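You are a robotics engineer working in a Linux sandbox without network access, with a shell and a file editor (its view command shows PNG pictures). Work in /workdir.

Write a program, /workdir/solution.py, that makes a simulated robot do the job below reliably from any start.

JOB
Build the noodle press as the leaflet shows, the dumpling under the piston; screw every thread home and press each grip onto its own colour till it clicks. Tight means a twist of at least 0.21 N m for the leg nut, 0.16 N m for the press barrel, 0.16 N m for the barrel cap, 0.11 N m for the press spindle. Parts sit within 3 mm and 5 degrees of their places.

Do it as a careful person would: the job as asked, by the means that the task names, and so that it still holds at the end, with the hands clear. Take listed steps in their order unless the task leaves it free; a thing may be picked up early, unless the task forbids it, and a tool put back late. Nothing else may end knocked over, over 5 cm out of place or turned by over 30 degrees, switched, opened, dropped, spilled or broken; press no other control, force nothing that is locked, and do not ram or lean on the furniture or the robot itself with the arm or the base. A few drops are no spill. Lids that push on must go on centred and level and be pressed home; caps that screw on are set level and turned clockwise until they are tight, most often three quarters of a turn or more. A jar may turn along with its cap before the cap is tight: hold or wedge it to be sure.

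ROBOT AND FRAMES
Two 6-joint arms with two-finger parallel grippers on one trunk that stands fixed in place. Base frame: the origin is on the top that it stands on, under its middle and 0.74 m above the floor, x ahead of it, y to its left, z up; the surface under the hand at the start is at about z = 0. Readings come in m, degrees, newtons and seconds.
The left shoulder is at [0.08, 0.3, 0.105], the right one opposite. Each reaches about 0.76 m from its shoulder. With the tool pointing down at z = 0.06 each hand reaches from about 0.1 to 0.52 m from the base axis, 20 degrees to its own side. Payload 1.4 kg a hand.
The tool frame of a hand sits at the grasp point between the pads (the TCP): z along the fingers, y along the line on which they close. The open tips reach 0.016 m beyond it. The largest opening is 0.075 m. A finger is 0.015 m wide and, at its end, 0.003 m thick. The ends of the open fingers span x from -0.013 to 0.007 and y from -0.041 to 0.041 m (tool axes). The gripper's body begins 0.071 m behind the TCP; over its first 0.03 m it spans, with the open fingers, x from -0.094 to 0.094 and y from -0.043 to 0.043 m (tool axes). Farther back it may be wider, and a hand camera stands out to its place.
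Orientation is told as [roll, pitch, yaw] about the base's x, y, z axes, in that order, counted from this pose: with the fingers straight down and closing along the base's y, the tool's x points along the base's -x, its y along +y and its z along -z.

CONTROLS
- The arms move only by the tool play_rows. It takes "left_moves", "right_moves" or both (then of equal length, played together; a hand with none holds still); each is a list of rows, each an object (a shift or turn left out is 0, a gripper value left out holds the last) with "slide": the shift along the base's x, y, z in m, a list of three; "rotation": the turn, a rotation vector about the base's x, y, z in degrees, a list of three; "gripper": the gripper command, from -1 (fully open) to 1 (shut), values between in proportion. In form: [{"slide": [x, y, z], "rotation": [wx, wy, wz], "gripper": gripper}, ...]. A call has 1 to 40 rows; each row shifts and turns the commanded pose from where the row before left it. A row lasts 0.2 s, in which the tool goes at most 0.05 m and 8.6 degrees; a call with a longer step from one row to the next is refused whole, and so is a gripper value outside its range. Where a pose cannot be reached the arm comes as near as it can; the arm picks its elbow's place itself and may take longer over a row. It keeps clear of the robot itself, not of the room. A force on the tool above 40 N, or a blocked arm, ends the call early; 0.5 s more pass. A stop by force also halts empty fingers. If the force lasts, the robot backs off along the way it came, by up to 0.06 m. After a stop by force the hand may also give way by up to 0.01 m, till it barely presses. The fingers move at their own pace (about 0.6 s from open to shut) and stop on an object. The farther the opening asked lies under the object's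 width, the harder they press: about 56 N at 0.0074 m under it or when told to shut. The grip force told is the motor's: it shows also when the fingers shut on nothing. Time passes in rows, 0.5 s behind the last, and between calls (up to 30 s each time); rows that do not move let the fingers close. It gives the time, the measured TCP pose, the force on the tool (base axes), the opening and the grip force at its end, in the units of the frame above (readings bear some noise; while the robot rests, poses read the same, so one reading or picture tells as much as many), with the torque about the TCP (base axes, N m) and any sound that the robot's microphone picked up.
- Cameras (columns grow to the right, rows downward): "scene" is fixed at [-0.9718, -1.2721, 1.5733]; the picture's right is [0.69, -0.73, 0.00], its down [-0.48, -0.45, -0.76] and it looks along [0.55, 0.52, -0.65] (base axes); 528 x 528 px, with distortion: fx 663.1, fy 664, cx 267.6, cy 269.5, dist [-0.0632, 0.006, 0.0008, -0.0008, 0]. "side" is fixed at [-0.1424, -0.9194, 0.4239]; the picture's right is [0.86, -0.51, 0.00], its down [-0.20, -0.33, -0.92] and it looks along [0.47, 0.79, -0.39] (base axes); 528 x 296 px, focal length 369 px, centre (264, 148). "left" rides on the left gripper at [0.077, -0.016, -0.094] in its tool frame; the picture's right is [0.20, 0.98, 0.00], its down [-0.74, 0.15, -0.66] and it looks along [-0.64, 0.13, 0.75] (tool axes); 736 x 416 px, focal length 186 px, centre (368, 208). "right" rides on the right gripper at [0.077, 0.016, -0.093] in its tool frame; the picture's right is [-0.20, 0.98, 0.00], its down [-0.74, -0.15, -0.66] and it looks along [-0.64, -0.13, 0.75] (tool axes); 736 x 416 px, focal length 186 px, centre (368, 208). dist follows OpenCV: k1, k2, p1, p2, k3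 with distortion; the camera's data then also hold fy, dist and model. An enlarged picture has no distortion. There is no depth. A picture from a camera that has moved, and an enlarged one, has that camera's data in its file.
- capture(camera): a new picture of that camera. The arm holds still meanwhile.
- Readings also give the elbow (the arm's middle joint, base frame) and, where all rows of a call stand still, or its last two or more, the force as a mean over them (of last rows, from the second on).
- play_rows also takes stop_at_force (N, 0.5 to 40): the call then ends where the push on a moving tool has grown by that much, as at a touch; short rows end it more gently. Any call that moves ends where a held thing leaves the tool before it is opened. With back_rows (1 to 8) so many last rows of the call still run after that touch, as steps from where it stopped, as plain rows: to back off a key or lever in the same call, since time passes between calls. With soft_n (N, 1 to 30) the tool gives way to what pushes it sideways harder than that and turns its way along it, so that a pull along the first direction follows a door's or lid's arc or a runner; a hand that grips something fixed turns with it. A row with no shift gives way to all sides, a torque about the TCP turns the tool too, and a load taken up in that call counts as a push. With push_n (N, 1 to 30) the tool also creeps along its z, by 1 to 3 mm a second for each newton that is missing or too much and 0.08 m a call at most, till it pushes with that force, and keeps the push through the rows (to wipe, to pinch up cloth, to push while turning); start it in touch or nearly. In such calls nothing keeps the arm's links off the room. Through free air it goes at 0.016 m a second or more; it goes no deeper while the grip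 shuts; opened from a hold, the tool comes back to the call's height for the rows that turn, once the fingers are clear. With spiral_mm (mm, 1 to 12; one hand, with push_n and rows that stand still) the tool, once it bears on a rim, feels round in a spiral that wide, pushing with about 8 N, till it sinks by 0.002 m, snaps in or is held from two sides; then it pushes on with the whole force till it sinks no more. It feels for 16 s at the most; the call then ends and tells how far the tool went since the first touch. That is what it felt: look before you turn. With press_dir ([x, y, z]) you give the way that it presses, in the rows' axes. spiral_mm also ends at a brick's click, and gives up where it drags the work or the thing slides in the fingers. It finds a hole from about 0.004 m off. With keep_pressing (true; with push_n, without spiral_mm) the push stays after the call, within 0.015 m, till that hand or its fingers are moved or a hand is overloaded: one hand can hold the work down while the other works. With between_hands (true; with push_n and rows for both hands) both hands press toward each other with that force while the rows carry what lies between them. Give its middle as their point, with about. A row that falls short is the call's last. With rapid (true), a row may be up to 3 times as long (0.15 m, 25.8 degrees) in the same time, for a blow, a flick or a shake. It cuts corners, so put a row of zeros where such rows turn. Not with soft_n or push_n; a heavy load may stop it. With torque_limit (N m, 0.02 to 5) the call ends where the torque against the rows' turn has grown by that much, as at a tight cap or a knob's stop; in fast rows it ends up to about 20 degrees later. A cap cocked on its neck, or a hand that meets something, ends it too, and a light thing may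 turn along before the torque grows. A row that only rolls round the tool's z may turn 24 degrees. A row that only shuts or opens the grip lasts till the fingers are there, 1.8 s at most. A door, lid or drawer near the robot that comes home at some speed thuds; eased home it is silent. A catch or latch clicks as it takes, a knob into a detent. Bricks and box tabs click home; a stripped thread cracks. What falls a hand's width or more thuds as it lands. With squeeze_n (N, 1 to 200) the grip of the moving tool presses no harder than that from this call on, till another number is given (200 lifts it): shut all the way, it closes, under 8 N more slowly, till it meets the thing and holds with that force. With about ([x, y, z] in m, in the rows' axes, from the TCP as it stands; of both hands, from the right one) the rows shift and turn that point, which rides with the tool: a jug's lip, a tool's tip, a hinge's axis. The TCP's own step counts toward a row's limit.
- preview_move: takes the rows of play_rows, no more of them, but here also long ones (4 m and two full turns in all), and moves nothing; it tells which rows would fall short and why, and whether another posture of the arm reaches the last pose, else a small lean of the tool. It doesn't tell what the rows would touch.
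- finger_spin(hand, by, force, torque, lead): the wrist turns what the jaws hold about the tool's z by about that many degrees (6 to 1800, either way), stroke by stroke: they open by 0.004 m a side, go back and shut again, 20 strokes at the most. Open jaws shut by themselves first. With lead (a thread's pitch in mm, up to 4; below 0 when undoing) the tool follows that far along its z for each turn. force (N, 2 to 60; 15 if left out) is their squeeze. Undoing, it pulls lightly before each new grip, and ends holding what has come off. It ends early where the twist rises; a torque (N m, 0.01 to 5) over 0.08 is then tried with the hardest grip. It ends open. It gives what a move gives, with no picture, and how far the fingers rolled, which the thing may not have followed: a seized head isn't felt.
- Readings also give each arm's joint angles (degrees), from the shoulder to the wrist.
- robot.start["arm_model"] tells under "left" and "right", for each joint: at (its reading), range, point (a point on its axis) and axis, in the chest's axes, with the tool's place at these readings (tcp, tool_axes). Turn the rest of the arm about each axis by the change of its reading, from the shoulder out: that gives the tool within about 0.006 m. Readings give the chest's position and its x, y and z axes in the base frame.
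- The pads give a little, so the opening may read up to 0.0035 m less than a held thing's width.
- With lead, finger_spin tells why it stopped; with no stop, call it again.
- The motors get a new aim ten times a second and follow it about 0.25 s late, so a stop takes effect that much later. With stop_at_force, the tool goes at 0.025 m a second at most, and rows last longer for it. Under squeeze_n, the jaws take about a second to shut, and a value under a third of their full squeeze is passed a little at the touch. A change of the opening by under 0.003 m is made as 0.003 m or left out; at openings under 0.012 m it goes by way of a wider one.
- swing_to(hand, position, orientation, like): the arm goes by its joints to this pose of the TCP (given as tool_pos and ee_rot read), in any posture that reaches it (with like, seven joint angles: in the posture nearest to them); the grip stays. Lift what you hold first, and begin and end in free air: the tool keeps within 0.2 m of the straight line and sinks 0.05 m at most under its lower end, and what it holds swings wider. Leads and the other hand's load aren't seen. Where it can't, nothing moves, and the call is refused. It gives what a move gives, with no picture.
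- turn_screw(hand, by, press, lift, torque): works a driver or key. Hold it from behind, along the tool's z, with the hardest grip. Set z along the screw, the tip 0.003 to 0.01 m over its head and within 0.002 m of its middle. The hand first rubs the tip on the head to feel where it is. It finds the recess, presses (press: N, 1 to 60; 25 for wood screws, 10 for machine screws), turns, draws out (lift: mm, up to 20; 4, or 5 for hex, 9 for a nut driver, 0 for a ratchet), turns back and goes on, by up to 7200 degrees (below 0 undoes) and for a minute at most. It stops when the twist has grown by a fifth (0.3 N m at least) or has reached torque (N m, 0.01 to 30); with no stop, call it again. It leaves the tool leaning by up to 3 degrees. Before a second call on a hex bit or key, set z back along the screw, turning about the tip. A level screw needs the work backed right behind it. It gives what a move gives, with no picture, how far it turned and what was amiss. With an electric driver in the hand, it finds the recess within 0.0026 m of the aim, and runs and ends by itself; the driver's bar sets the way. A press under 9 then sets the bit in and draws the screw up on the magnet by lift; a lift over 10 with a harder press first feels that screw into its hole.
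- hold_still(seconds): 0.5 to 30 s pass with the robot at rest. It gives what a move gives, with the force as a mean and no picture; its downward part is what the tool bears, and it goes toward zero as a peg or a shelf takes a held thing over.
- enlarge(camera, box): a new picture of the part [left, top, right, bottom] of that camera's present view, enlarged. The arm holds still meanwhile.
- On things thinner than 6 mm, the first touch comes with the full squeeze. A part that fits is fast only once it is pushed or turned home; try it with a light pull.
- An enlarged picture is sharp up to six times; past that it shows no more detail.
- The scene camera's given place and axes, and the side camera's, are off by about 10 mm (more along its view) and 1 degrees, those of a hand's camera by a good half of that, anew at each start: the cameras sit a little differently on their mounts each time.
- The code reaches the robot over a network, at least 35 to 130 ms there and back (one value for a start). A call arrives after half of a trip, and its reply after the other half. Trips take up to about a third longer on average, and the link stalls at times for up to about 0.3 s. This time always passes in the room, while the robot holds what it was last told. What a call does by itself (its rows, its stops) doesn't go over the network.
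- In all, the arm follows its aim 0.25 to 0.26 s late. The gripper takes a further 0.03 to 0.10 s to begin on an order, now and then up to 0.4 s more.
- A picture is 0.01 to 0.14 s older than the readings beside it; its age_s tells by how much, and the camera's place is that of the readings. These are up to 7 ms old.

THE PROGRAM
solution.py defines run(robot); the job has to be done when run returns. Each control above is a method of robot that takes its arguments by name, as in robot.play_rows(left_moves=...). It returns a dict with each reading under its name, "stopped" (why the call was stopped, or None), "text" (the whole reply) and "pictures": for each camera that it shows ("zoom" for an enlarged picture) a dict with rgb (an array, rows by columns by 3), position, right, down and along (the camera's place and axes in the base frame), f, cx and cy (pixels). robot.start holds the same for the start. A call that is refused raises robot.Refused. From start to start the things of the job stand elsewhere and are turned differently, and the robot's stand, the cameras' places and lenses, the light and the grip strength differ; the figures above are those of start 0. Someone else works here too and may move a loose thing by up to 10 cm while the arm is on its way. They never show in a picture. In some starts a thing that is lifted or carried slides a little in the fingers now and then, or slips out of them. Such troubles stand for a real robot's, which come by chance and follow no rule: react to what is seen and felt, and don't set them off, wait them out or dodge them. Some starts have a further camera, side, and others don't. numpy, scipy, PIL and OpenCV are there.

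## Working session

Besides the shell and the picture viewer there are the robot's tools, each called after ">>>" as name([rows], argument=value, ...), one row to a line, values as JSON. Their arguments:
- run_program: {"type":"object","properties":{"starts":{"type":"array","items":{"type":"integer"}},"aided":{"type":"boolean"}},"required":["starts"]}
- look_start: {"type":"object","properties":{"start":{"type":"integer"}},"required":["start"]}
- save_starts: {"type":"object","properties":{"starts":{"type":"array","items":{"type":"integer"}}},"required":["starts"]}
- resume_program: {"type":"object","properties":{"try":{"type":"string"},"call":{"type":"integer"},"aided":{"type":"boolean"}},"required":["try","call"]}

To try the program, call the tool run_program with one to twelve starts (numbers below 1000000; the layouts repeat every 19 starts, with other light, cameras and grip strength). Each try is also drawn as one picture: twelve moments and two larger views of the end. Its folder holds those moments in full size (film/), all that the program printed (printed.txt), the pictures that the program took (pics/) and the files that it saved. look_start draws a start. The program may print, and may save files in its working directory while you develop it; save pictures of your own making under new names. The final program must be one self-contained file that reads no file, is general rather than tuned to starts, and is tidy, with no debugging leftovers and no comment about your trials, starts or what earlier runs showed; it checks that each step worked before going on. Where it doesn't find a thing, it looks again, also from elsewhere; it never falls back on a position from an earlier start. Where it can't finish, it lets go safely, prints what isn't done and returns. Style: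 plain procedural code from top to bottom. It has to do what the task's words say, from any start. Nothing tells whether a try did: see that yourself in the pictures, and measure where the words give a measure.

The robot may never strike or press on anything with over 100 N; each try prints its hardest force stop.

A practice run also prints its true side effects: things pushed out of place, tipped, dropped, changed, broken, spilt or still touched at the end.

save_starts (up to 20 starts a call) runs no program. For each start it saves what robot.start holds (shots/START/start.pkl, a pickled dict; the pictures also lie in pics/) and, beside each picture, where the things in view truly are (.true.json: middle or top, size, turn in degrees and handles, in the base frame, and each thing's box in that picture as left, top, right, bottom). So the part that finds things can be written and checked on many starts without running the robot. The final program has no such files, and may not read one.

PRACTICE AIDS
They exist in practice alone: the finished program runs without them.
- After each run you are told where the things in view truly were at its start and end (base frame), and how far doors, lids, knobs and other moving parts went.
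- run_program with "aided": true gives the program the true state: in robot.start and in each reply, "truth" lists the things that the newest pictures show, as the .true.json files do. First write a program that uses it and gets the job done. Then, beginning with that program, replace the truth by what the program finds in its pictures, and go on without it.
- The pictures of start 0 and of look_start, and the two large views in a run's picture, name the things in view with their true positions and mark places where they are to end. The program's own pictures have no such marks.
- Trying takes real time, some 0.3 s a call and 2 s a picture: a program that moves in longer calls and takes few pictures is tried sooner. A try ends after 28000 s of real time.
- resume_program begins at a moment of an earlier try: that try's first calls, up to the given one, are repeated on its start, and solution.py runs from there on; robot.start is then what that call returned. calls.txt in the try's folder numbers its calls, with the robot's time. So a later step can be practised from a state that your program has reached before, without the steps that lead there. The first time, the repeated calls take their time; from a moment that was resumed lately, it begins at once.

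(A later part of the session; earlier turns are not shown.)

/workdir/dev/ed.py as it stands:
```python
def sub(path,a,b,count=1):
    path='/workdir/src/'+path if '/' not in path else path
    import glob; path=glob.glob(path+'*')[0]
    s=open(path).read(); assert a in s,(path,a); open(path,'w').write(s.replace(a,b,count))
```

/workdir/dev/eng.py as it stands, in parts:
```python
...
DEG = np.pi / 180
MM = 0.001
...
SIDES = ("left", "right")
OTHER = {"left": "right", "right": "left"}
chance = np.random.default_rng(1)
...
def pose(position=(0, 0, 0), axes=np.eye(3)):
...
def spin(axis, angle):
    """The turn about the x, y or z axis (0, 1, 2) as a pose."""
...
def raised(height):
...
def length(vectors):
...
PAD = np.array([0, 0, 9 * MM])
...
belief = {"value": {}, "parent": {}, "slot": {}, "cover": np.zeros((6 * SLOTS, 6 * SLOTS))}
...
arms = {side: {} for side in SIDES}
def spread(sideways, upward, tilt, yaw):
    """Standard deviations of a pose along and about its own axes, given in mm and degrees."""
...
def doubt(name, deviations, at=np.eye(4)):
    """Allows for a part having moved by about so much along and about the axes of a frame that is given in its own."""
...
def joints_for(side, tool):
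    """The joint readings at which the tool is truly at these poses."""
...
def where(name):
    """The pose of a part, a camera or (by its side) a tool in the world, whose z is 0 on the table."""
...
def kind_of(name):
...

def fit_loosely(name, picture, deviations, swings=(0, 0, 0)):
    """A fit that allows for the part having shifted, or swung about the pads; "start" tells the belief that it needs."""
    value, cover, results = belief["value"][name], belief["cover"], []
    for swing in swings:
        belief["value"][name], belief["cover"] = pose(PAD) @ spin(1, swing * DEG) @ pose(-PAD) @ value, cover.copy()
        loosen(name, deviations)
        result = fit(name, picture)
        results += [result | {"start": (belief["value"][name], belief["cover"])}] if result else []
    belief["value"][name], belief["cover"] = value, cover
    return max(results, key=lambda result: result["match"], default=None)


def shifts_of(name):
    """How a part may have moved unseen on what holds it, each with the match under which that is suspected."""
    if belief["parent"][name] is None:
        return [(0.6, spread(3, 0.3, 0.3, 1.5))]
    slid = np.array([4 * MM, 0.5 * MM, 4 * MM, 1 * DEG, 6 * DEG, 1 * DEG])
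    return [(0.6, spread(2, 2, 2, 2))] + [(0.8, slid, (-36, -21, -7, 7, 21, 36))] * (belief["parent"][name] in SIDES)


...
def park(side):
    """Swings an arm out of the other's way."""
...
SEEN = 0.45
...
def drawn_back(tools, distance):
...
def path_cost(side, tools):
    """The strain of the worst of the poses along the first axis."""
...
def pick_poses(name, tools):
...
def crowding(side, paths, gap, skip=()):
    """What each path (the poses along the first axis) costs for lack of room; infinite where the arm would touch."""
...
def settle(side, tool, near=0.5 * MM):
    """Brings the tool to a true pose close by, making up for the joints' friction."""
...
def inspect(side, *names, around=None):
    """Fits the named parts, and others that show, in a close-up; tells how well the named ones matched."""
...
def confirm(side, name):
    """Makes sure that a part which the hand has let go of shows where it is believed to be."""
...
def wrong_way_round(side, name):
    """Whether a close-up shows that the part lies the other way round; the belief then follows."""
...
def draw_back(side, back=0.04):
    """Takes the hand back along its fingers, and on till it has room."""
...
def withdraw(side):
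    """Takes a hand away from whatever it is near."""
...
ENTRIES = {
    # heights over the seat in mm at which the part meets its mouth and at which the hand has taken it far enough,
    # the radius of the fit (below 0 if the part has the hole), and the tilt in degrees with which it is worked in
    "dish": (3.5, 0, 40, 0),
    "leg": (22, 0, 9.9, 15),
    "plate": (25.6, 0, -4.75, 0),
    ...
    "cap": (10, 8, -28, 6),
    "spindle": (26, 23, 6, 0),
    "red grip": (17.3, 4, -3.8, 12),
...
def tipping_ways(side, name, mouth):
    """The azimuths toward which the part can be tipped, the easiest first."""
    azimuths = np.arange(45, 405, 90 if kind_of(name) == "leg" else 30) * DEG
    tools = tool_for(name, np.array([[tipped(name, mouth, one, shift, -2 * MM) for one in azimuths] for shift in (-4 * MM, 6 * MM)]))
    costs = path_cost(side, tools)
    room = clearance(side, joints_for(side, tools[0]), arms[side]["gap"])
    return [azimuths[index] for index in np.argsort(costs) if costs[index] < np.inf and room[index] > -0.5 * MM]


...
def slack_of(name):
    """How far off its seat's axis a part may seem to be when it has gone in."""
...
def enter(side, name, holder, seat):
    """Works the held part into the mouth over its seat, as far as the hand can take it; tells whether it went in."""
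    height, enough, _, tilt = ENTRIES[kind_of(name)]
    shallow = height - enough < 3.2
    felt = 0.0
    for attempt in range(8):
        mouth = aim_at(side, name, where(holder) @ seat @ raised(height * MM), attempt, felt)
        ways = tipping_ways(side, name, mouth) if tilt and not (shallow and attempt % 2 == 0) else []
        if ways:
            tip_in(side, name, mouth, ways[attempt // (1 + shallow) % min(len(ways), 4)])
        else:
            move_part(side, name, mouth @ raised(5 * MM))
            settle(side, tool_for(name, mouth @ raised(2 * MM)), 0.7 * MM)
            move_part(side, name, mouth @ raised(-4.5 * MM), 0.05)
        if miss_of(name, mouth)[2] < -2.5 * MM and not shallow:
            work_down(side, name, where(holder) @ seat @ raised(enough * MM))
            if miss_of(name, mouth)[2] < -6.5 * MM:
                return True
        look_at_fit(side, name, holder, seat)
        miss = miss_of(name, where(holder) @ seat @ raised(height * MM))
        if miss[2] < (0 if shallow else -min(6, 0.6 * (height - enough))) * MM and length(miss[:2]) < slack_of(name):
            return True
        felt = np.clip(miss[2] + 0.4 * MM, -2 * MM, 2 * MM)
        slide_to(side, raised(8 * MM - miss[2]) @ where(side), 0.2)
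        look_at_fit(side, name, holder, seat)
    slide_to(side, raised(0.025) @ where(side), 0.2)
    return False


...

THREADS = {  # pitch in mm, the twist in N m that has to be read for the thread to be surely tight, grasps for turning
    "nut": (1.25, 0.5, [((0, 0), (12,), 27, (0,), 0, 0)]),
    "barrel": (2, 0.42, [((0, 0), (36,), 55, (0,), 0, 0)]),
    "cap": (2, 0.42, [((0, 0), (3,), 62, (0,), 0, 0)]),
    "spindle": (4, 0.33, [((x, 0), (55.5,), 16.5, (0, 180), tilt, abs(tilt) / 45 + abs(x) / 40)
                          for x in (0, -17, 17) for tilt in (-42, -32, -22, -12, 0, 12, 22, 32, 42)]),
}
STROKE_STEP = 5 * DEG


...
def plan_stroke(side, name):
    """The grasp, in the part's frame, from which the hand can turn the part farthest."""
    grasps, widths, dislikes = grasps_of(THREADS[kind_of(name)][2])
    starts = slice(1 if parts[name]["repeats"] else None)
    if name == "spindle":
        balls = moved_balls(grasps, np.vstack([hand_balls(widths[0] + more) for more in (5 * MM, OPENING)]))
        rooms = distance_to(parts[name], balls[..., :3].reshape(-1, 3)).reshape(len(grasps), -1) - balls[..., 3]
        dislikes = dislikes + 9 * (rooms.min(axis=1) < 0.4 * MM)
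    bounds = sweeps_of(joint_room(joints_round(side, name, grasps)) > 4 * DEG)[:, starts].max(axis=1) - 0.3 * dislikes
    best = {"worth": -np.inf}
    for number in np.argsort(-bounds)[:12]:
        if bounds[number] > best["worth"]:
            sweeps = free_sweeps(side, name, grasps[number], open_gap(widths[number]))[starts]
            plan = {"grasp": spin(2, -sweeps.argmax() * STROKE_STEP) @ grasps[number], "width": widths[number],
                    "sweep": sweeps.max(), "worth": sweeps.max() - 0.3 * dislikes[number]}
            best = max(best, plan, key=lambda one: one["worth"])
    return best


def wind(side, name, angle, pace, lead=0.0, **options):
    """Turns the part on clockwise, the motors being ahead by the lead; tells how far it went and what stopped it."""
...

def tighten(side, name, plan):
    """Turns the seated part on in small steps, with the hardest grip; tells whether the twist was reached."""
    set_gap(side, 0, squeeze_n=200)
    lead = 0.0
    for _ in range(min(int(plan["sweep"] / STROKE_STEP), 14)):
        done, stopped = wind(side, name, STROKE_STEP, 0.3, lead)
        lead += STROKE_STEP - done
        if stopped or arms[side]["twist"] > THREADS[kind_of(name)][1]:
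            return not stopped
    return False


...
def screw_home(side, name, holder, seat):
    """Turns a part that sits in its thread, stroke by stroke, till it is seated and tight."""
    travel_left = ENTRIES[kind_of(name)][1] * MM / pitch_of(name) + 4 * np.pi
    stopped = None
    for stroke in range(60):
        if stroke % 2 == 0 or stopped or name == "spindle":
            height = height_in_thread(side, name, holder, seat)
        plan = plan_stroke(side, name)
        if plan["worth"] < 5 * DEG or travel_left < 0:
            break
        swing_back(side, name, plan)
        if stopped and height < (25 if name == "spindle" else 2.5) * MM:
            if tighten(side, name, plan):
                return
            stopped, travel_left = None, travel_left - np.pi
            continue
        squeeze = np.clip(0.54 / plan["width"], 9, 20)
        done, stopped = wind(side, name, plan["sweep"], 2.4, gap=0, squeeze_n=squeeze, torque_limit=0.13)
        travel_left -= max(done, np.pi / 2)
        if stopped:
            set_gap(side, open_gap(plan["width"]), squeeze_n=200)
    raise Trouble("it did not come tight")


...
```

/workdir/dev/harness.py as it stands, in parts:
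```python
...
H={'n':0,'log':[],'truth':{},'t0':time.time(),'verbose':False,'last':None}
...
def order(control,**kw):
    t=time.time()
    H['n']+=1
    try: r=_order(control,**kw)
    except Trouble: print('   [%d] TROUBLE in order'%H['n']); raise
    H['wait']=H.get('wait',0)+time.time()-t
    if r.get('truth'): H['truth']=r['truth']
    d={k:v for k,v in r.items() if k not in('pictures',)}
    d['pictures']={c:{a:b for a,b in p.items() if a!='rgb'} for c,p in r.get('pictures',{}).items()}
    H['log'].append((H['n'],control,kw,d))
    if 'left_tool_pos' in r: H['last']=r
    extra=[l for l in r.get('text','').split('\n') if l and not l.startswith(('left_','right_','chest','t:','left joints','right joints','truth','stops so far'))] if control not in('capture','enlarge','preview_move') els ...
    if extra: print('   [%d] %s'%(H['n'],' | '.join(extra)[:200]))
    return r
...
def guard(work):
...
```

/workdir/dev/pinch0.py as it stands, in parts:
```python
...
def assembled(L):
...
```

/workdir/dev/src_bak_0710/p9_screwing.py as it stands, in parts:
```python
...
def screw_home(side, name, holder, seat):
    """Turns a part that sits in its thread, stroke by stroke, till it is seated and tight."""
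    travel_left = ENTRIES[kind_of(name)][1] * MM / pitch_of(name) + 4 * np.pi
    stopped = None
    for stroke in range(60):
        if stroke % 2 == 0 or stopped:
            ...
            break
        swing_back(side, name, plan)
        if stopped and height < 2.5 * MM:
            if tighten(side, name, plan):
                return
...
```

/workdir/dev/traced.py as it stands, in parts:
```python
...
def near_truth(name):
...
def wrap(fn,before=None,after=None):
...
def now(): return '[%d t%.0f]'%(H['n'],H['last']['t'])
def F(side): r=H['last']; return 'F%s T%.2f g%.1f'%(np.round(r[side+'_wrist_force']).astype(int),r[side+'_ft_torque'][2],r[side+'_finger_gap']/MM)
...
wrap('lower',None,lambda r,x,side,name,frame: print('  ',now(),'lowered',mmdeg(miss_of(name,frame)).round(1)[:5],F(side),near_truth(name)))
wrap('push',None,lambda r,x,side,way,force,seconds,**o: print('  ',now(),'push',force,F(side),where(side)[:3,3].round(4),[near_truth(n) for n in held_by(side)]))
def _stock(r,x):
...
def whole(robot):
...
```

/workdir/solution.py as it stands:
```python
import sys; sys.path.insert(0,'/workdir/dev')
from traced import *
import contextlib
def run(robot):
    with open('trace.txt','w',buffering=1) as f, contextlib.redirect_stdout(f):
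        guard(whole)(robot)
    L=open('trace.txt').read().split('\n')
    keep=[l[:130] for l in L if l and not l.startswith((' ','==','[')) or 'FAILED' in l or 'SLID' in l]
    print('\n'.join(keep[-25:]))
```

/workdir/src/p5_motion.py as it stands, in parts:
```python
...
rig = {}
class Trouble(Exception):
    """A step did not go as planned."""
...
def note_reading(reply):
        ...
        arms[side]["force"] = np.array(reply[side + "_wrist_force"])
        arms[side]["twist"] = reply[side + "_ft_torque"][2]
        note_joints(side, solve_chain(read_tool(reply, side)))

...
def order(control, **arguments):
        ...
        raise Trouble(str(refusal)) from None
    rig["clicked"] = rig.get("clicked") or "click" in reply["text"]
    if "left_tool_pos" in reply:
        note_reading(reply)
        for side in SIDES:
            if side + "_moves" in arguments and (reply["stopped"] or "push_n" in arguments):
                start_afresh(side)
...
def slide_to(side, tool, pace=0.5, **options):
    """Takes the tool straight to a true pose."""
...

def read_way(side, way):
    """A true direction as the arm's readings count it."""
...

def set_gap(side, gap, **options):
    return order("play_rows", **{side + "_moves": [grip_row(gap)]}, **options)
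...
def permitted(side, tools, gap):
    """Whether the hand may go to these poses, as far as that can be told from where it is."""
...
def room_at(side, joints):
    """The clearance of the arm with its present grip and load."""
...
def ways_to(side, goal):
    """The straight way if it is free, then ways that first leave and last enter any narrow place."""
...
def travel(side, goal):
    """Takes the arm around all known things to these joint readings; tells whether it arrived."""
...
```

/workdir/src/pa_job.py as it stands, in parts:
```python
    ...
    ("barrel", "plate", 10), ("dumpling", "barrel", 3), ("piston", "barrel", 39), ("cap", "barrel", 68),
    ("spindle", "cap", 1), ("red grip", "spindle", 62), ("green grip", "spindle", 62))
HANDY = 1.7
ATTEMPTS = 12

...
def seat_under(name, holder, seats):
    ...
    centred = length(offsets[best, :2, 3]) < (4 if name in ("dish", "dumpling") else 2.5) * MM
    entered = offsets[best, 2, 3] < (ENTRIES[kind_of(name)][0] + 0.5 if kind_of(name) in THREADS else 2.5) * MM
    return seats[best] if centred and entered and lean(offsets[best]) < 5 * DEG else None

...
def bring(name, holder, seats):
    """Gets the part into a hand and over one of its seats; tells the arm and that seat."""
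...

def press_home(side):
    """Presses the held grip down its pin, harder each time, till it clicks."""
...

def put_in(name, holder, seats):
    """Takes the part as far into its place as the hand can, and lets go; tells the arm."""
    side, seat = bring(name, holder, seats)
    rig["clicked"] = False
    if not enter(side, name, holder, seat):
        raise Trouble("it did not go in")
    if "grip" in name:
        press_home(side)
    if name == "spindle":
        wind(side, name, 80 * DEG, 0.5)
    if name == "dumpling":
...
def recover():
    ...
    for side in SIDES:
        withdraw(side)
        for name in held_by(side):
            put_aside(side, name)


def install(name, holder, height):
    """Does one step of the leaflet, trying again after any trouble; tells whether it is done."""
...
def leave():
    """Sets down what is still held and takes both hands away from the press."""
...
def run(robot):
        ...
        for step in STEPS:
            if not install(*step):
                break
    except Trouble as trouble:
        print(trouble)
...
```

```bash
cd /workdir && PYTHONPATH=dev python - <<'E'
from ed import sub
s=open('src/p5_motion.py').read()
a=s.index('def read_way'); b=s.index('def set_gap')
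open('src/p5_motion.py','w').write(s[:a]+s[b:])
sub('p5','''        arms[side]["twist"] = reply[side + "_ft_torque"][2]
''','''        arms[side]["torque"] = np.array(reply[side + "_ft_torque"])
''')
sub('p5','''    rig["clicked"] = rig.get("clicked") or "click" in reply["text"]
''','''    for sound in re.findall("snap|click|pop", str(reply.get("heard"))):
        rig["clicked"] = sound != "pop"
''')
sub('p5','''if side + "_moves" in arguments and (reply["stopped"] or "push_n" in arguments):''','''if side + "_moves" in arguments and reply["stopped"]:''')
sub('p4','''def fit_loosely(name, picture, deviations, swings=(0, 0, 0)):
    """A fit that allows for the part having shifted, or swung about the pads; "start" tells the belief that it needs."""
    value, cover, results = belief["value"][name], belief["cover"], []
    for swing in swings:
        belief["value"][name], belief["cover"] = pose(PAD) @ spin(1, swing * DEG) @ pose(-PAD) @ value, cover.copy()
''','''def fit_loosely(name, picture, deviations, turns=(np.eye(4),) * 3):
    """A fit that allows for the part having shifted or turned on what holds it; "start" tells the belief that it needs."""
    value, cover, results = belief["value"][name], belief["cover"], []
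    for turned_so in turns:
        belief["value"][name], belief["cover"] = turned_so @ value, cover.copy()
''')
sub('p4','''    if belief["parent"][name] is None:
        return [(0.6, spread(3, 0.3, 0.3, 1.5))]
    slid = np.array([4 * MM, 0.5 * MM, 4 * MM, 1 * DEG, 6 * DEG, 1 * DEG])
    return [(0.6, spread(2, 2, 2, 2))] + [(0.8, slid, (-36, -21, -7, 7, 21, 36))] * (belief["parent"][name] in SIDES)
''','''    holder, angles = belief["parent"][name], np.linspace(-36, 36, 6) * DEG
    shifts = [(0.6, spread(2, 2, 2, 2) if holder else spread(3, 0.3, 0.3, 1.5))]
    if holder in SIDES:
        slid = np.array([4 * MM, 0.5 * MM, 4 * MM, 1 * DEG, 6 * DEG, 1 * DEG])
        shifts.append((0.8, slid, pose(PAD) @ spin(1, angles) @ pose(-PAD)))
    if holder == "cap":
        shifts.append((0.5, spread(0.5, 0.5, 0.5, 6), spin(2, 1.3 * angles)))
    return shifts
''')
sub('p8','''    """The azimuths toward which the part can be tipped, the easiest first."""
    azimuths = np.arange(45, 405, 90 if kind_of(name) == "leg" else 30) * DEG
''','''    """The azimuths toward which the part can be tipped, the easiest first; a grip must not push the spindle loose."""
    azimuths = np.arange(45, 405, 90 if kind_of(name) == "leg" else 30) * DEG
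    if "grip" in name:
        pushes = -(mouth @ spin(2, azimuths))[:, :3, 0]
        azimuths = azimuths[np.cross((mouth - where("spindle"))[:3, 3], pushes)[:, 2] < 0.012]
''')
sub('p8','''length(miss[:2]) < slack_of(name):
            return True''','''length(miss[:2]) < slack_of(name) * (1 + attempt / 6):
            return True''')
sub('p8','''    "spindle": (26, 23, 6, 0),''','''    "spindle": (21, 18, 6, 0),''')
sub('p9','''THREADS = {  # pitch in mm, the twist in N m that has to be read for the thread to be surely tight, grasps for turning
    "nut": (1.25, 0.5, [((0, 0), (12,), 27, (0,), 0, 0)]),
    "barrel": (2, 0.42, [((0, 0), (36,), 55, (0,), 0, 0)]),
    "cap": (2, 0.42, [((0, 0), (3,), 62, (0,), 0, 0)]),
    "spindle": (4, 0.33, [((x, 0), (55.5,), 16.5, (0, 180), tilt, abs(tilt) / 45 + abs(x) / 40)
                          for x in (0, -17, 17) for tilt in (-42, -32, -22, -12, 0, 12, 22, 32, 42)]),
}
STROKE_STEP = 5 * DEG
''','''THREADS = {  # the pitch in mm, and the grasps for turning
    "nut": (1.25, [((0, 0), (12,), 27, (0,), 0, 0)]),
    "barrel": (2, [((0, 0), (36,), 55, (0,), 0, 0)]),
    "cap": (2, [((0, 0), (3,), 62, (0,), 0, 0)]),
    "spindle": (4, [((x, 0), (55.5,), 16.5, (0, 180), tilt, abs(tilt) / 45 + abs(x) / 40)
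                    for x in (0, -17, 17) for tilt in (-42, -32, -22, -12, 0, 12, 22, 32, 42)]),
}
TIGHT = 0.5  # N m: more than any of the threads needs, by more than the joints' friction adds to the reading
STROKE_STEP = 5 * DEG
NIP = 3 * DEG
''')
sub('p9','THREADS[kind_of(name)][2])','THREADS[kind_of(name)][1])')
sub('p9','''def tighten(side, name, plan):
    """Turns the seated part on in small steps, with the hardest grip; tells whether the twist was reached."""
    set_gap(side, 0, squeeze_n=200)
    lead = 0.0
    for _ in range(min(int(plan["sweep"] / STROKE_STEP), 14)):
        done, stopped = wind(side, name, STROKE_STEP, 0.3, lead)
        lead += STROKE_STEP - done
        if stopped or arms[side]["twist"] > THREADS[kind_of(name)][1]:
            return not stopped
    return False
''','''def twist_on(side, name):
    """The torque with which the hand turns the part clockwise about its own axis."""
    return (arms[side]["torque"] + np.cross((where(side) - where(name))[:3, 3], arms[side]["force"]))[2]


def tighten(side, name, sweep, twist=TIGHT):
    """Turns the seated part on in small steps, with the hardest grip; tells whether the twist was reached."""
    set_gap(side, 0, squeeze_n=200)
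    lead = 0.0
    for _ in range(min(round(sweep / NIP), 20)):
        done, stopped = wind(side, name, NIP, 0.3, lead)
        lead += NIP - done
        if stopped or twist_on(side, name) > twist:
            return not stopped
    return False
''')
sub('p9','''        if stopped and height < (25 if name == "spindle" else 2.5) * MM:
            if tighten(side, name, plan):''','''        if stopped and height < 2.5 * MM:
            if tighten(side, name, plan["sweep"]):''')
sub('pa','("spindle", "cap", 1)','("spindle", "cap", 6)')
sub('pa','''    entered = offsets[best, 2, 3] < (ENTRIES[kind_of(name)][0] + 0.5 if kind_of(name) in THREADS else 2.5) * MM
''','''    highest = ENTRIES[kind_of(name)][0] + 0.5 if kind_of(name) in THREADS else 10 if "grip" in name else 2.5
    entered = offsets[best, 2, 3] < highest * MM
''')
s=open('src/pa_job.py').read()
a=s.index('def press_home'); b=s.index('def put_in')
s=s[:a]+'''def plan_pinch(name):
    """The arm and the grasp with which a level hand has one finger over a grip and the other under the bar."""
    ways = spin(2, np.arange(0, 360, 7.5) * DEG)[:, None] @ spin(0, np.array([90, -90]) * DEG)
    grasps = (raised(10 * MM) @ ways @ pose(-PAD / 2)).reshape(-1, 4, 4)
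    paths = pick_poses(name, where(name) @ grasps)[:3]
    costs = np.array([path_cost(side, paths) + crowding(side, paths, PINCH_GAP) for side in SIDES])
    costs += rig["unrest"] * chance.random(costs.shape)
    for arm, way in zip(*np.unravel_index(np.argsort(costs, axis=None)[:20], costs.shape)):
        if costs[arm, way] < np.inf and permitted(SIDES[arm], paths[::-1, way], PINCH_GAP):
            return SIDES[arm], grasps[way]
    raise Trouble("the hand can't get at it")


def press_home(name):
    """Squeezes a grip down its pin till it clicks, and with that hold makes sure that the spindle is still tight."""
    side, grasp = plan_pinch(name)
    park(OTHER[side])
    set_gap(side, PINCH_GAP, squeeze_n=200)
    if not travel(side, joints_for(side, drawn_back(where(name) @ grasp, 0.05))):
        raise Trouble("the way to it is blocked")
    for back in (0.03, 0.0):
        if min(inspect(side, "spindle", name)) < SEEN - 0.1:
            confirm(side, name)
            raise Trouble("it does not show well")
        slide_to(side, drawn_back(where(name) @ grasp, back), 0.3)
    settle(side, where(name) @ grasp, 1 * MM)
    tighten(side, "spindle", 4 * NIP, 0.25)
    set_gap(side, PINCH_GAP)
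    doubt(name, spread(0.1, 3, 0.5, 0))
    draw_back(side)
    confirm(side, name)
    if not rig["clicked"]:
        raise Trouble("it did not click")


'''+s[b:]
open('src/pa_job.py','w').write(s)
sub('pa','''HANDY = 1.7
''','''PINCH_GAP = 0.06
HANDY = 1.7
''')
sub('pa','''    side, seat = bring(name, holder, seats)
    rig["clicked"] = False
    if not enter(side, name, holder, seat):
        raise Trouble("it did not go in")
    if "grip" in name:
        press_home(side)
''','''    rig["clicked"] = False
    side, seat = bring(name, holder, seats)
    if "grip" in name and wrong_way_round(side, holder):
        raise Trouble("the pins stand the other way round")
    if not enter(side, name, holder, seat):
        raise Trouble("it did not go in")
''')
sub('pa','''                withdraw(side)
            rig["done"].append(name)''','''                withdraw(side)
            if "grip" in name:
                press_home(name)
            rig["done"].append(name)''')
sub('pa','''            if not install(*step):
                break
''','''            if not install(*step) and "grip" not in step[0]:
                break
''')
E
python - <<'E'
s=open('/workdir/dev/traced.py').read()
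import re
s='\n'.join(l for l in s.split('\n') if not l.startswith("wrap('push'"))
s+='''
def yaws(): return [t['yaw'] for w in ('press spindle','barrel cap','press barrel','press base') for t in H['truth'] if t['name']==w]
wrap('tighten',lambda side,name,*a: print('  ',now(),'tighten',name,yaws()),lambda r,x,side,name,*a: print('  ',now(),'tightened',r,'twist %.2f'%twist_on(side,name),F(side),yaws()))
wrap('plan_pinch',None,lambda r,x,name: print('  ',now(),'pinch',name,r[0],yaws(),near_truth(name)))
wrap('wind',None,lambda r,x,side,name,angle,*a,**o: print('  ',now(),'nip %.1f twist %.2f'%(r[0]/DEG,twist_on(side,name)),F(side),yaws()) if name=='spindle' and abs(angle)<4*DEG else 0)
'''
open('/workdir/dev/traced.py','w').write(s)
s=open('/workdir/dev/harness.py').read()
s=s.replace("'truth','stops so far'))]","'truth','stops so far','hardest press'))]")
open('/workdir/dev/harness.py','w').write(s)
E
cat > dev/exp_grip.py <<'E'
import sys; sys.path.insert(0,'/workdir/dev')
from traced import *
import contextlib
def work(robot):
    eng.ATTEMPTS=4
    whole(robot)
    if 'red grip' in rig['done'] and 'green grip' in rig['done']:
        _t=eng.tighten
        def loosen_it(side,name,*a):
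            set_gap(side,0,squeeze_n=200); eng.wind(side,name,-18*DEG,.3); print('LOOSENED',yaws(),F(side))
        eng.tighten=loosen_it; eng.press_home('red grip'); eng.tighten=_t
        eng.press_home('green grip'); print('AFTER',yaws()); eng.press_home('red grip'); print('AFTER',yaws()); leave()
def run(robot):
    with open('trace.txt','w',buffering=1) as f, contextlib.redirect_stdout(f): guard(work)(robot)
E
python dev/build.py; cd dev; python - <<'E'
from pinch0 import *
for L in (2,7):
    assembled(L); t=time.time(); print(plan_pinch('red grip')[0],time.time()-t)
    name='red grip'; side,g=plan_pinch(name); arms[side]['gap']=.06
    print([round(room_at(side,joints_for(side,drawn_back(where(name)@g,b))[None])[0]/MM,1) for b in (0,.03,.05)])
    for yaw in range(0,360,30):
        belief['value']['spindle']=raised(.006)@spin(2,yaw*DEG)
        side,g=plan_pinch(name); goal=joints_for(side,drawn_back(where(name)@g,.05))
        print(side[0],next((len(c) for c in ways_to(side,goal)),None),end='; ')
E
```

```text
2466 lines
left 0.03810858726501465
[np.float64(4.8), np.float64(8.5), np.float64(8.8)]
l 2; l 2; l 2; l 2; l 2; l 2; l 2; l 3; l 2; l 2; l None; l 4; left 0.049663543701171875
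[np.float64(7.9), np.float64(11.5), np.float64(29.8)]
l 3; l 4; r 2; r 2; l 2; l 2; l 3; l 4; l 5; l 3; l 3; l 2; 
```

```bash
cd /workdir && cp dev/exp_grip.py solution.py && cat > dev/tr.sh <<'E'
#!/bin/bash
# compact trace: tr.sh RUN [width]
grep -v "wind\|height\|^==\|entered\|stopped in row.*torque\| fit \|lowered" /workdir/runs/$1*/trace.txt | cut -c1-${2:-150}
echo fits: $(awk '/ take /{if(n)printf "%s:%d ",nm,n; n=0; nm=$4$5} / fit /{n++} END{printf "%s:%d\n",nm,n}' /workdir/runs/$1*/trace.txt)
grep "^==" /workdir/runs/$1*/trace.txt | tail -1
E
```

```text
(no output)
```

>>> run_program(starts=[3], aided=true)

```text
start 3: the program ran to its end; ended at 1998 s after 1371 calls; force stops 0; side effects: none; picture: runs/066_start3/film.png
truly, at the start (base frame, m): press base middle [0.344, -0.236, 0.018], turned -89.0 degrees; noodle dish middle [0.22, 0.23, 0.014], turned 76.0 degrees; press leg middle [0.445, -0.4, 0.054], turned -89.0 degrees; press leg middle [0.446, -0.45, 0.054], turned -89.0 degrees; press leg middle [0.447, -0.5, 0.054], turned -89.0 degrees; press top plate middle [0.247, 0.005, 0.009], turned 31.0 degrees; noodle die middle [0.159, -0.435, 0.008], turned -107.0 degrees; rice dumpling middle [0.468, -0.027, 0.021], turned -27.0 degrees; press piston middle [0.306, -0.444, 0.015], turned 9.0 degrees; leg nut middle [0.148, -0.2, 0.007], turned 99.0 degrees; leg nut middle [0.519, -0.354, 0.007], turned 122.0 degrees; leg nut middle [0.222, -0.563, 0.007], turned 158.0 degrees; press barrel middle [0.462, 0.187, 0.039], turned 35.0 degrees; barrel cap middle [0.479, -0.651, 0.014], turned -177.0 degrees; press spindle middle [0.449, -0.56, 0.046], turned 1.0 degrees; red spindle grip middle [0.636, -0.511,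 0.011], turned -79.0 degrees
truly, at the end (base frame, m): press base middle [0.345, -0.221, 0.018], turned -99.0 degrees; noodle dish middle [0.347, -0.221, 0.028], turned -10.0 degrees; press leg middle [0.316, -0.146, 0.062], turned -71.0 degrees; press leg middle [0.424, -0.233, 0.062], turned -101.0 degrees; press leg middle [0.295, -0.283, 0.062], turned -132.0 degrees; press top plate middle [0.337, -0.202, 0.092], turned 21.0 degrees; noodle die middle [0.345, -0.22, 0.101], turned -11.0 degrees; rice dumpling middle [0.347, -0.219, 0.115], turned -34.0 degrees; press piston middle [0.344, -0.22, 0.148], turned 52.0 degrees; leg nut middle [0.424, -0.233, 0.101], turned 106.0 degrees; leg nut middle [0.295, -0.283, 0.101], turned 107.0 degrees; leg nut middle [0.316, -0.146, 0.101], turned -136.0 degrees; press barrel middle [0.345, -0.221, 0.133], turned 21.0 degrees; barrel cap middle [0.345, -0.221, 0.176], turned -129.0 degrees; press spindle middle [0.345, -0.221, 0.208], turned 45.0 degrees; red spindle grip middle [0.315, -0.251, 0.243], turned 167.0 degrees
```

```bash
cd /workdir && dev/tr.sh 066 140 | tail -130
```

```text
  gauge [-1.36 -5.89  0.02] median 1.0 missing: []
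[95 t102] take dish right cost 1.39 placing 0.42 tilt 33 [0.219 0.225 0.   ]
   [107 t117] SLID dish 0.74 [ 0.5  1.4  5.5  3.9 -4.4  1.2]
[120 t132] DONE dish [([0.347, -0.236], 0.0, 0, 0.014)]
[120 t132] take leg 1 right cost 0.66 placing 0.30 tilt 15 [ 0.444 -0.406  0.006]
[159 t179] DONE leg 1 [([0.303, -0.167], -59.0, 0, 0.014)]
[159 t179] take leg 2 right cost 0.77 placing 0.34 tilt 15 [ 0.444 -0.456  0.005]
[192 t219] DONE leg 2 [([0.424, -0.234], -89.0, 0, 0.014)]
[192 t219] take leg 3 right cost 1.01 placing 0.39 tilt 15 [ 0.448 -0.504  0.005]
[233 t267] DONE leg 3 [([0.306, -0.306], -118.0, 0, 0.014)]
[233 t267] take plate right cost 0.92 placing 0.68 tilt 15 [ 0.255 -0.016 -0.   ]
[269 t313] DONE plate [([0.334, -0.22], 31.0, 0, 0.084)]
[269 t313] take nut 1 right cost 0.57 placing 0.40 tilt 8 [ 0.221 -0.569  0.   ]
   [325 t438] tighten nut 1 [1.0, -177.0, 35.0, -89.0]
   [336 t452] tightened True twist 0.52 F[-1 -2  1] T0.52 g24.8 [1.0, -177.0, 35.0, -89.0]
[338 t454] DONE nut 1 [([0.303, -0.167], -127.0, 0, 0.094)]
[340 t455] take nut 2 right cost 0.91 placing 0.46 tilt 15 [ 0.146 -0.205  0.   ]
   [430 t617] tighten nut 2 [1.0, -177.0, 35.0, -89.0]
   [437 t626] tightened True twist 0.50 F[ 0 -2  1] T0.50 g24.8 [1.0, -177.0, 35.0, -89.0]
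[440 t630] DONE nut 2 [([0.425, -0.234], 115.0, 0, 0.094)]
[440 t630] take nut 3 right cost 1.10 placing 0.43 tilt 15 [ 0.519 -0.358  0.   ]
   [495 t758] tighten nut 3 [1.0, -177.0, 35.0, -89.0]
   [506 t772] tightened True twist 0.55 F[-4 -3 -1] T0.54 g25.2 [1.0, -177.0, 35.0, -89.0]
[508 t775] DONE nut 3 [([0.306, -0.306], 116.0, 0, 0.094)]
[510 t776] take die right cost 0.93 placing 0.77 tilt 15 [ 0.158 -0.44   0.   ]
[544 t812] DONE die [([0.344, -0.235], 0.0, 0, 0.094)]
[544 t812] take barrel right cost 3.83 placing 1.13 tilt 45 [ 0.459  0.185 -0.   ]
   [594 t903] tighten barrel [1.0, -177.0, 44.0, -89.0]
   [600 t912] tightened True twist 0.53 F[ 0 -2  0] T0.53 g54.4 [1.0, -177.0, 31.0, -89.0]
[603 t916] DONE barrel [([0.344, -0.235], 32.0, 0, 0.094)]
[603 t916] take dumpling right cost 1.78 placing 1.10 tilt 30 [ 0.467 -0.026  0.002]
   [641 t957] looked from elsewhere dumpling 1.00 [([0.345, -0.235], -23.0, 0, 0.097)]
[641 t957] DONE dumpling [([0.345, -0.235], -23.0, 0, 0.097)]
[641 t957] take piston right cost 0.75 placing 0.71 tilt 30 [ 0.305 -0.449 -0.   ]
[675 t998] DONE piston [([0.343, -0.236], 63.0, 0, 0.133)]
[675 t998] take cap right cost 2.82 placing 1.20 tilt 30 [ 0.479 -0.657  0.   ]
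cap: it does not sit in its thread
[737 t1075] take cap right cost 1.75 placing 1.30 tilt 30 [ 0.343 -0.24   0.167]
   [750] TROUBLE in order
cap: it slipped out of the hand
[752 t1091] find cap
   [754 t1093] looked from elsewhere cap 0.74 [([0.344, -0.235], -26.0, 0, 0.167)]
[754 t1093] found cap [ 0.342 -0.239  0.167] lean 0 [([0.344, -0.235], -26.0, 0, 0.167)]
   [778 t1153] tighten cap [1.0, -105.0, 31.0, -89.0]
   [784 t1161] tightened True twist 0.58 F[ 0 -2  3] T0.58 g60.8 [1.0, -119.0, 31.0, -89.0]
[786 t1163] DONE cap [([0.344, -0.235], -118.0, 0, 0.162)]
[799 t1169] take spindle right cost 2.68 placing 1.87 tilt 45 [ 0.449 -0.569  0.005]
   [982 t1508] tighten spindle [62.0, -118.0, 31.0, -89.0]
   [984 t1511] nip 0.3 twist 0.04 F[2 0 1] T0.03 g16.0 [64.0, -118.0, 32.0, -89.0]
   [985 t1512] nip 2.8 twist 0.23 F[ 0 -1  2] T0.23 g15.6 [62.0, -118.0, 31.0, -89.0]
   [986 t1514] nip 4.2 twist 0.23 F[0 0 2] T0.23 g15.6 [57.0, -118.0, 31.0, -89.0]
   [987 t1515] nip 3.4 twist 0.40 F[0 0 0] T0.40 g15.6 [54.0, -119.0, 31.0, -89.0]
   [988 t1516] nip 1.8 twist 1.12 F[ 0 -4  0] T1.10 g16.0 [54.0, -119.0, 31.0, -89.0]
   [988 t1516] tightened True twist 1.12 F[ 0 -4  0] T1.10 g16.0 [54.0, -119.0, 31.0, -89.0]
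[991 t1520] DONE spindle [([0.344, -0.235], 54.0, 0, 0.168)]
[1002 t1524] take red grip right cost 3.66 placing 1.04 tilt 90 [ 0.639 -0.53   0.01 ]
   [1007 t1539] way round red grip 0.94
   [1007 t1539] way round red grip 0.65
[1019 t1550] set down red grip
[1034 t1568] take red grip right cost 0.69 placing 0.24 tilt 75 [ 0.193 -0.063  0.01 ]
   [1040 t1573] way round red grip 0.98
   [1040 t1573] way round red grip 0.61
   [1057 t1591] way round spindle 0.84
   [1057 t1591] way round spindle 0.84
   [1104] heard: thud
   [1110 t1657] looked from elsewhere red grip 0.12 []
   [1113 t1661] looked from elsewhere red grip 0.19 []
red grip: it is not where it was put
[1113 t1661] find red grip
   [1115 t1663] looked from elsewhere red grip 0.14 []
   [1122 t1670] looked from elsewhere red grip 0.96 [([0.159, -0.545], -15.0, 90, -0.003)]
   [1123 t1670] way round red grip 0.91
   [1123 t1670] way round red grip 0.85
[1123 t1670] found red grip [ 0.151 -0.562  0.013] lean 89 [([0.159, -0.545], -15.0, 90, -0.003)]
[1123 t1670] take red grip right cost 2.87 placing 1.20 tilt 75 [ 0.151 -0.562  0.013]
   [1129 t1681] way round red grip 0.99
   [1129 t1681] way round red grip 0.59
   [1144 t1699] way round spindle 0.82
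   [1144 t1699] way round spindle 0.83
   [1190 t1755] pinch red grip right [54.0, -118.0, 31.0, -89.0] [([0.32, -0.27], 178.0, 0, 0.23)]
   [1201 t1767] tighten spindle [54.0, -118.0, 31.0, -89.0]
   [1202] heard: snap
   [1203 t1774] nip 3.0 twist 0.41 F[ 5 -1  0] T0.20 g36.4 [54.0, -119.0, 31.0, -89.0]
   [1203 t1774] tightened True twist 0.41 F[ 5 -1  0] T0.20 g36.4 [54.0, -119.0, 31.0, -89.0]
[1207 t1778] DONE red grip [([0.319, -0.269], 176.0, 0, 0.229)]
[1207 t1778] take green grip right cost 1.30 placing 0.85 tilt 98 [ 0.2   -0.689  0.01 ]
green grip: it is no longer where it was
[1214 t1787] take green grip right cost 2.01 placing 0.82 tilt 90 [ 0.2   -0.689  0.01 ]
   [1219 t1790] way round green grip 0.72
   [1219 t1790] way round green grip 0.59
   [1236 t1812] way round spindle 0.86
   [1236 t1812] way round spindle 0.83
   [1303 t1892] pinch green grip right [54.0, -118.0, 31.0, -89.0] []
green grip: the way to it is blocked
   [1308 t1901] pinch green grip right [54.0, -118.0, 31.0, -89.0] []
   [1316 t1910] tighten spindle [54.0, -118.0, 31.0, -89.0]
   [1317] heard: snap
   [1318 t1917] nip 3.1 twist 0.41 F[-6 -1  1] T0.25 g36.4 [54.0, -119.0, 31.0, -89.0]
   [1318 t1917] tightened True twist 0.41 F[-6 -1  1] T0.25 g36.4 [54.0, -119.0, 31.0, -89.0]
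[1322 t1922] DONE green grip []
The press is built.
   [1326 t1930] pinch red grip right [54.0, -118.0, 31.0, -89.0] [([0.319, -0.269], 176.0, 0, 0.229)]
LOOSENED [72.0, -118.0, 31.0, -89.0] F[ 2  8 -2] T-0.20 g36.4
   [1343 t1956] pinch green grip right [72.0, -118.0, 31.0, -89.0] []
   [1355 t1973] tighten spindle [46.0, -126.0, 24.0, -97.0]
   [1357 t1976] nip 2.0 twist 0.61 F[-10  -3   0] T0.23 g8.0 [46.0, -126.0, 23.0, -97.0]
   [1357 t1976] tightened True twist 0.61 F[-10  -3   0] T0.23 g8.0 [46.0, -126.0, 23.0, -97.0]
   [1363 t1985] looked from elsewhere green grip 0.78 []
AFTER [44.0, -129.0, 21.0, -99.0]
   [1363 t1985] pinch red grip right [44.0, -129.0, 21.0, -99.0] [([0.32, -0.248], 166.0, 1, 0.232)]
   [1369 t1994] looked from elsewhere red grip 0.14 [([0.315, -0.251], 167.0, 0, 0.229)]
   [1371 t1998] looked from elsewhere red grip 0.20 [([0.315, -0.251], 167.0, 0, 0.229)]
Traceback (most recent call last):
  File "/workdir/dev/harness.py", line 58, in run
    try: work(robot)
         ~~~~^^^^^^^
  File "solution.py", line 12, in work
    eng.press_home('green grip'); print('AFTER',yaws()); eng.press_home('red grip'); print('AFTER',yaws()); leave()
                                                         ~~~~~~~~~~~~~~^^^^^^^^^^^^
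  File "/workdir/dev/eng.py", line 2334, in press_home
    confirm(side, name)
    ~~~~~~~^^^^^^^^^^^^
  File "/workdir/dev/eng.py", line 1740, in confirm
    raise Trouble("it is not where it was put")
eng.Trouble: it is not where it was put
fits: dishright:2 leg1:3 leg2:1 leg3:3 plateright:1 nut1:1 nut2:5 nut3:1 dieright:2 barrelright:2 dumplingright:1 pistonright:1 capright:8 spindleright:2 redgrip:11 redgrip:9 greengrip:15
== [1371] end  sim 1998 real 2814 (waiting 2631)
```

```bash
cd /workdir; awk '/DONE spindle/{f=1} f' runs/066*/trace.txt | grep " fit \|lowered\|entered\|take" | cut -c1-150
```

```text
[1002 t1524] take red grip right cost 3.66 placing 1.04 tilt 90 [ 0.639 -0.53   0.01 ]
   [1028 t1566] lowered [-4.6  2.8  2.3 -0.3 -0. ] F[1 1 1] T0.00 g27.2 [([0.183, -0.053], 44.0, 90, -0.003)]
[1034 t1568] take red grip right cost 0.69 placing 0.24 tilt 75 [ 0.193 -0.063  0.01 ]
   [1056 t1591] fit [-1.1  0.3 27.  -0.  -0.4] [ 1.6  1.3 29.8 -0.4 -0. ] F[-1  1  1] T-0.02 g19.2 [([0.315, -0.269], -101.0, 1, 0.258)]
   [1063 t1599] fit [-3.3 -0.6 17.7 -1.1  0.7] [-2.8 -0.1 18.2 -1.   0.8] F[-2 -2  3] T-0.01 g19.2 [([0.319, -0.271], -99.0, 2, 0.247)]
   [1065 t1601] fit [-1.8  1.4 21.2 -0.3  0.2] [-1.9  0.9 21.  -0.2  0.1] F[-1  1 -2] T-0.03 g19.2 [([0.318, -0.271], -99.0, 1, 0.249)]
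   [1071 t1609] fit [ 0.6  0.1 17.6 -0.7  0.8] [ 0.3 -2.  18.8 -0.7  0.5] F[-2  1  3] T-0.03 g19.2 [([0.316, -0.268], -98.0, 2, 0.247)]
   [1073 t1611] fit [ 1.6 -2.2 19.6  0.2 -0.6] [ 1.4 -0.8 17.3  0.  -0.1] F[ 0  0 -1] T0.01 g19.2 [([0.316, -0.268], -98.0, 1, 0.247)]
   [1079 t1619] fit [ 2.9 -0.1 16.3 -0.8  0.7] [ 4.8 -0.6 17.1 -1.   0.7] F[-2  2  3] T-0.03 g19.2 [([0.313, -0.266], -96.0, 2, 0.247)]
   [1081 t1621] fit [ 6.6  1.1 17.7  0.2 -0.6] [ 6.3  0.8 18.1  0.3 -0.5] F[ 0  1 -2] T-0.04 g19.2 [([0.311, -0.266], -96.0, 0, 0.247)]
   [1087 t1628] fit [-1.2 -1.6 15.5 -0.4  0.6] [-1.3 -1.2 15.7 -0.4  0.7] F[0 0 2] T-0.05 g19.2 [([0.318, -0.269], -99.0, 2, 0.245)]
   [1089 t1630] fit [ 0.1 -0.2 18.1  0.5 -0.4] [-3.5 -2.7 16.7  1.3 -1.2] F[ 3  0 -4] T-0.02 g19.2 [([0.319, -0.269], -99.0, 1, 0.245)]
   [1095 t1638] fit [-1.8 -1.2 15.4 -0.6  0.3] [-1.8 -1.4 18.9 -1.1  0.5] F[-1 -2  3] T-0.01 g19.2 [([0.314, -0.269], -99.0, 3, 0.246)]
   [1097 t1640] fit [-0.5  0.9 21.  -0.2 -0.3] [ 1.6  1.3 19.8 -0.3  0.2] F[ 0  1 -2] T-0.02 g19.2 [([0.312, -0.27], -99.0, 1, 0.248)]
   [1103 t1650] lowered [ 5.3  8.3 -2.1  1.7 -1.6] F[1 0 0] T0.00 g19.2 [([0.306, -0.274], -98.0, 1, 0.23)]
   [1103 t1650] entered [ 5.3  8.3  1.9  1.7 -1.6] F[1 0 0] T0.00 g19.2
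[1123 t1670] take red grip right cost 2.87 placing 1.20 tilt 75 [ 0.151 -0.562  0.013]
   [1143 t1699] fit [ 1.   1.6 28.9 -0.4 -0.1] [ 0.8  1.2 28.8  0.3 -0.3] F[-1 -1  1] T0.05 g19.2 [([0.32, -0.269], 173.0, 1, 0.258)]
   [1150 t1708] fit [ 1.   0.1 16.7 -0.9 -0.7] [ 0.1 -0.4 15.8 -0.7 -0.8] F[-3  0  3] T0.08 g19.2 [([0.32, -0.27], 173.0, 1, 0.246)]
   [1152 t1709] fit [-0.1 -1.6 21.8 -0.2 -0.5] [ 0.2 -1.3 22.  -0.  -0.5] F[-1 -1 -3] T0.01 g19.2 [([0.322, -0.27], 173.0, 1, 0.251)]
   [1158 t1717] fit [-0.3 -4.1 17.3 -1.5 -0.5] [-0.7 -4.4 18.  -1.5 -0.5] F[-2  1  3] T0.00 g19.2 [([0.324, -0.272], 172.0, 2, 0.247)]
   [1160 t1719] fit [-0.5 -3.5 19.9 -0.2 -0. ] [-0.5 -3.5 19.4 -0.1  0. ] F[ 0 -1 -2] T-0.03 g19.2 [([0.323, -0.271], 172.0, 0, 0.248)]
   [1166 t1726] fit [-0.4  0.8 16.  -0.8 -0.1] [ 0.1  1.  16.3 -0.8 -0.1] F[0 0 2] T0.00 g19.2 [([0.319, -0.269], 172.0, 1, 0.245)]
   [1168 t1728] fit [-0.2  1.8 21.   0.   0.2] [ 0.8 -2.  21.1  0.4  0.4] F[-1  1 -2] T-0.02 g19.2 [([0.318, -0.27], 172.0, 0, 0.25)]
   [1174 t1736] fit [ 0.5 -1.9 15.8 -0.4 -0.2] [ 1.1 -2.6 16.1 -0.1 -0.1] F[2 1 1] T-0.04 g19.2 [([0.318, -0.269], 170.0, 1, 0.245)]
   [1176 t1738] fit [ 1.8 -1.2 22.9  0.6  0.2] [ 1.4 -1.4 22.7  0.6  0.2] F[ 0  0 -2] T-0.04 g19.2 [([0.317, -0.269], 170.0, 0, 0.251)]
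   [1185 t1751] lowered [ 1.  -3.7  1.  -1.6 -1. ] F[1 2 2] T-0.04 g19.2 [([0.319, -0.27], 171.0, 3, 0.233)]
   [1185 t1751] entered [ 1.  -3.7  5.  -1.6 -1. ] F[1 2 2] T-0.04 g19.2
[1207 t1778] take green grip right cost 1.30 placing 0.85 tilt 98 [ 0.2   -0.689  0.01 ]
[1214 t1787] take green grip right cost 2.01 placing 0.82 tilt 90 [ 0.2   -0.689  0.01 ]
   [1235 t1812] fit [-1.1 -1.8 28.2 -0.4  0.1] [ 5.6  5.5 18.5 -2.1  3.8] F[-1 -1 -2] T0.02 g20.0 []
   [1242 t1820] fit [ 0.5 -0.8 16.  -1.  -0.5] [-0.4 -0.5 16.2 -1.2 -0.5] F[ 1 -1  2] T0.03 g20.0 []
   [1244 t1822] fit [-0.9 -0.2 23.1 -0.8 -0.4] [-0.7  0.  22.7 -0.8 -0.5] F[-1 -1 -3] T-0.01 g20.0 []
   [1250 t1830] fit [-1.  -2.2 17.8 -1.1 -0.2] [-1.6 -1.7 18.4 -1.2 -0.2] F[-2 -1  4] T0.02 g20.0 []
   [1252 t1831] fit [-2.  -1.8 21.7 -0.8  0. ] [-1.5 -2.6 20.8 -0.3  0.3] F[-1  0 -2] T0.00 g20.0 []
   [1258 t1839] fit [-0.9  1.3 17.8 -1.5 -0.3] [-2.   1.7 18.4 -1.5 -0.4] F[ 1 -2  2] T0.04 g20.0 []
   [1260 t1840] fit [-1.7  1.7 19.8 -0.5 -0.1] [-0.6  1.8 19.1 -0.5 -0.2] F[ 0  0 -2] T0.02 g20.0 []
   [1266 t1848] fit [ 1.8  1.4 17.4 -1.2 -0.4] [ 2.7  1.9 18.5 -1.3 -0.5] F[0 1 0] T-0.05 g20.0 []
   [1268 t1850] fit [ 4.6  2.1 20.2 -0.2 -0.2] [ 3.8  1.9 20.  -0.2 -0.3] F[-2 -2 -2] T0.03 g20.0 []
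   [1274 t1857] fit [-1.2  1.  17.  -1.5 -0.1] [-2.6  1.6 18.2 -1.5 -0.1] F[-1 -1  4] T0.05 g20.0 []
   [1276 t1859] fit [-2.6  2.4 19.2 -0.4  0.1] [-2.7  2.3 18.7 -0.5  0. ] F[-1 -1 -2] T0.02 g20.0 []
   [1282 t1867] fit [-0.3 -0.3 16.3 -1.4 -0.4] [-1.2  1.1 18.1 -2.8 -0.3] F[-1 -1  3] T0.03 g20.0 []
   [1284 t1868] fit [-0.8  1.7 19.  -1.8 -0.1] [-0.   0.5 17.4 -1.3  0.2] F[ 0 -1 -2] T0.01 g20.0 []
   [1290 t1876] fit [-0.8  0.1 15.2 -0.6 -0.1] [ 0.2 -0.1 14.9 -0.5 -0. ] F[4 1 1] T-0.01 g20.0 []
   [1292 t1878] fit [ 1.1 -0.1 22.2  0.1  0.2] [ 1.  -0.4 22.6  0.1  0.1] F[-2  0 -2] T-0.06 g20.0 []
   [1299 t1888] lowered [ 0.9 -0.7 -2.4 -0.1  0.1] F[1 0 2] T0.05 g20.0 []
   [1299 t1888] entered [ 0.9 -0.7  1.6 -0.1  0.1] F[1 0 2] T0.05 g20.0
```

```bash
cd /workdir && python dev/sh.py 066 3 1056-1106
```

```text
/workdir/runs/066_start3 12 of 12 (1084, 1440, 3)
```

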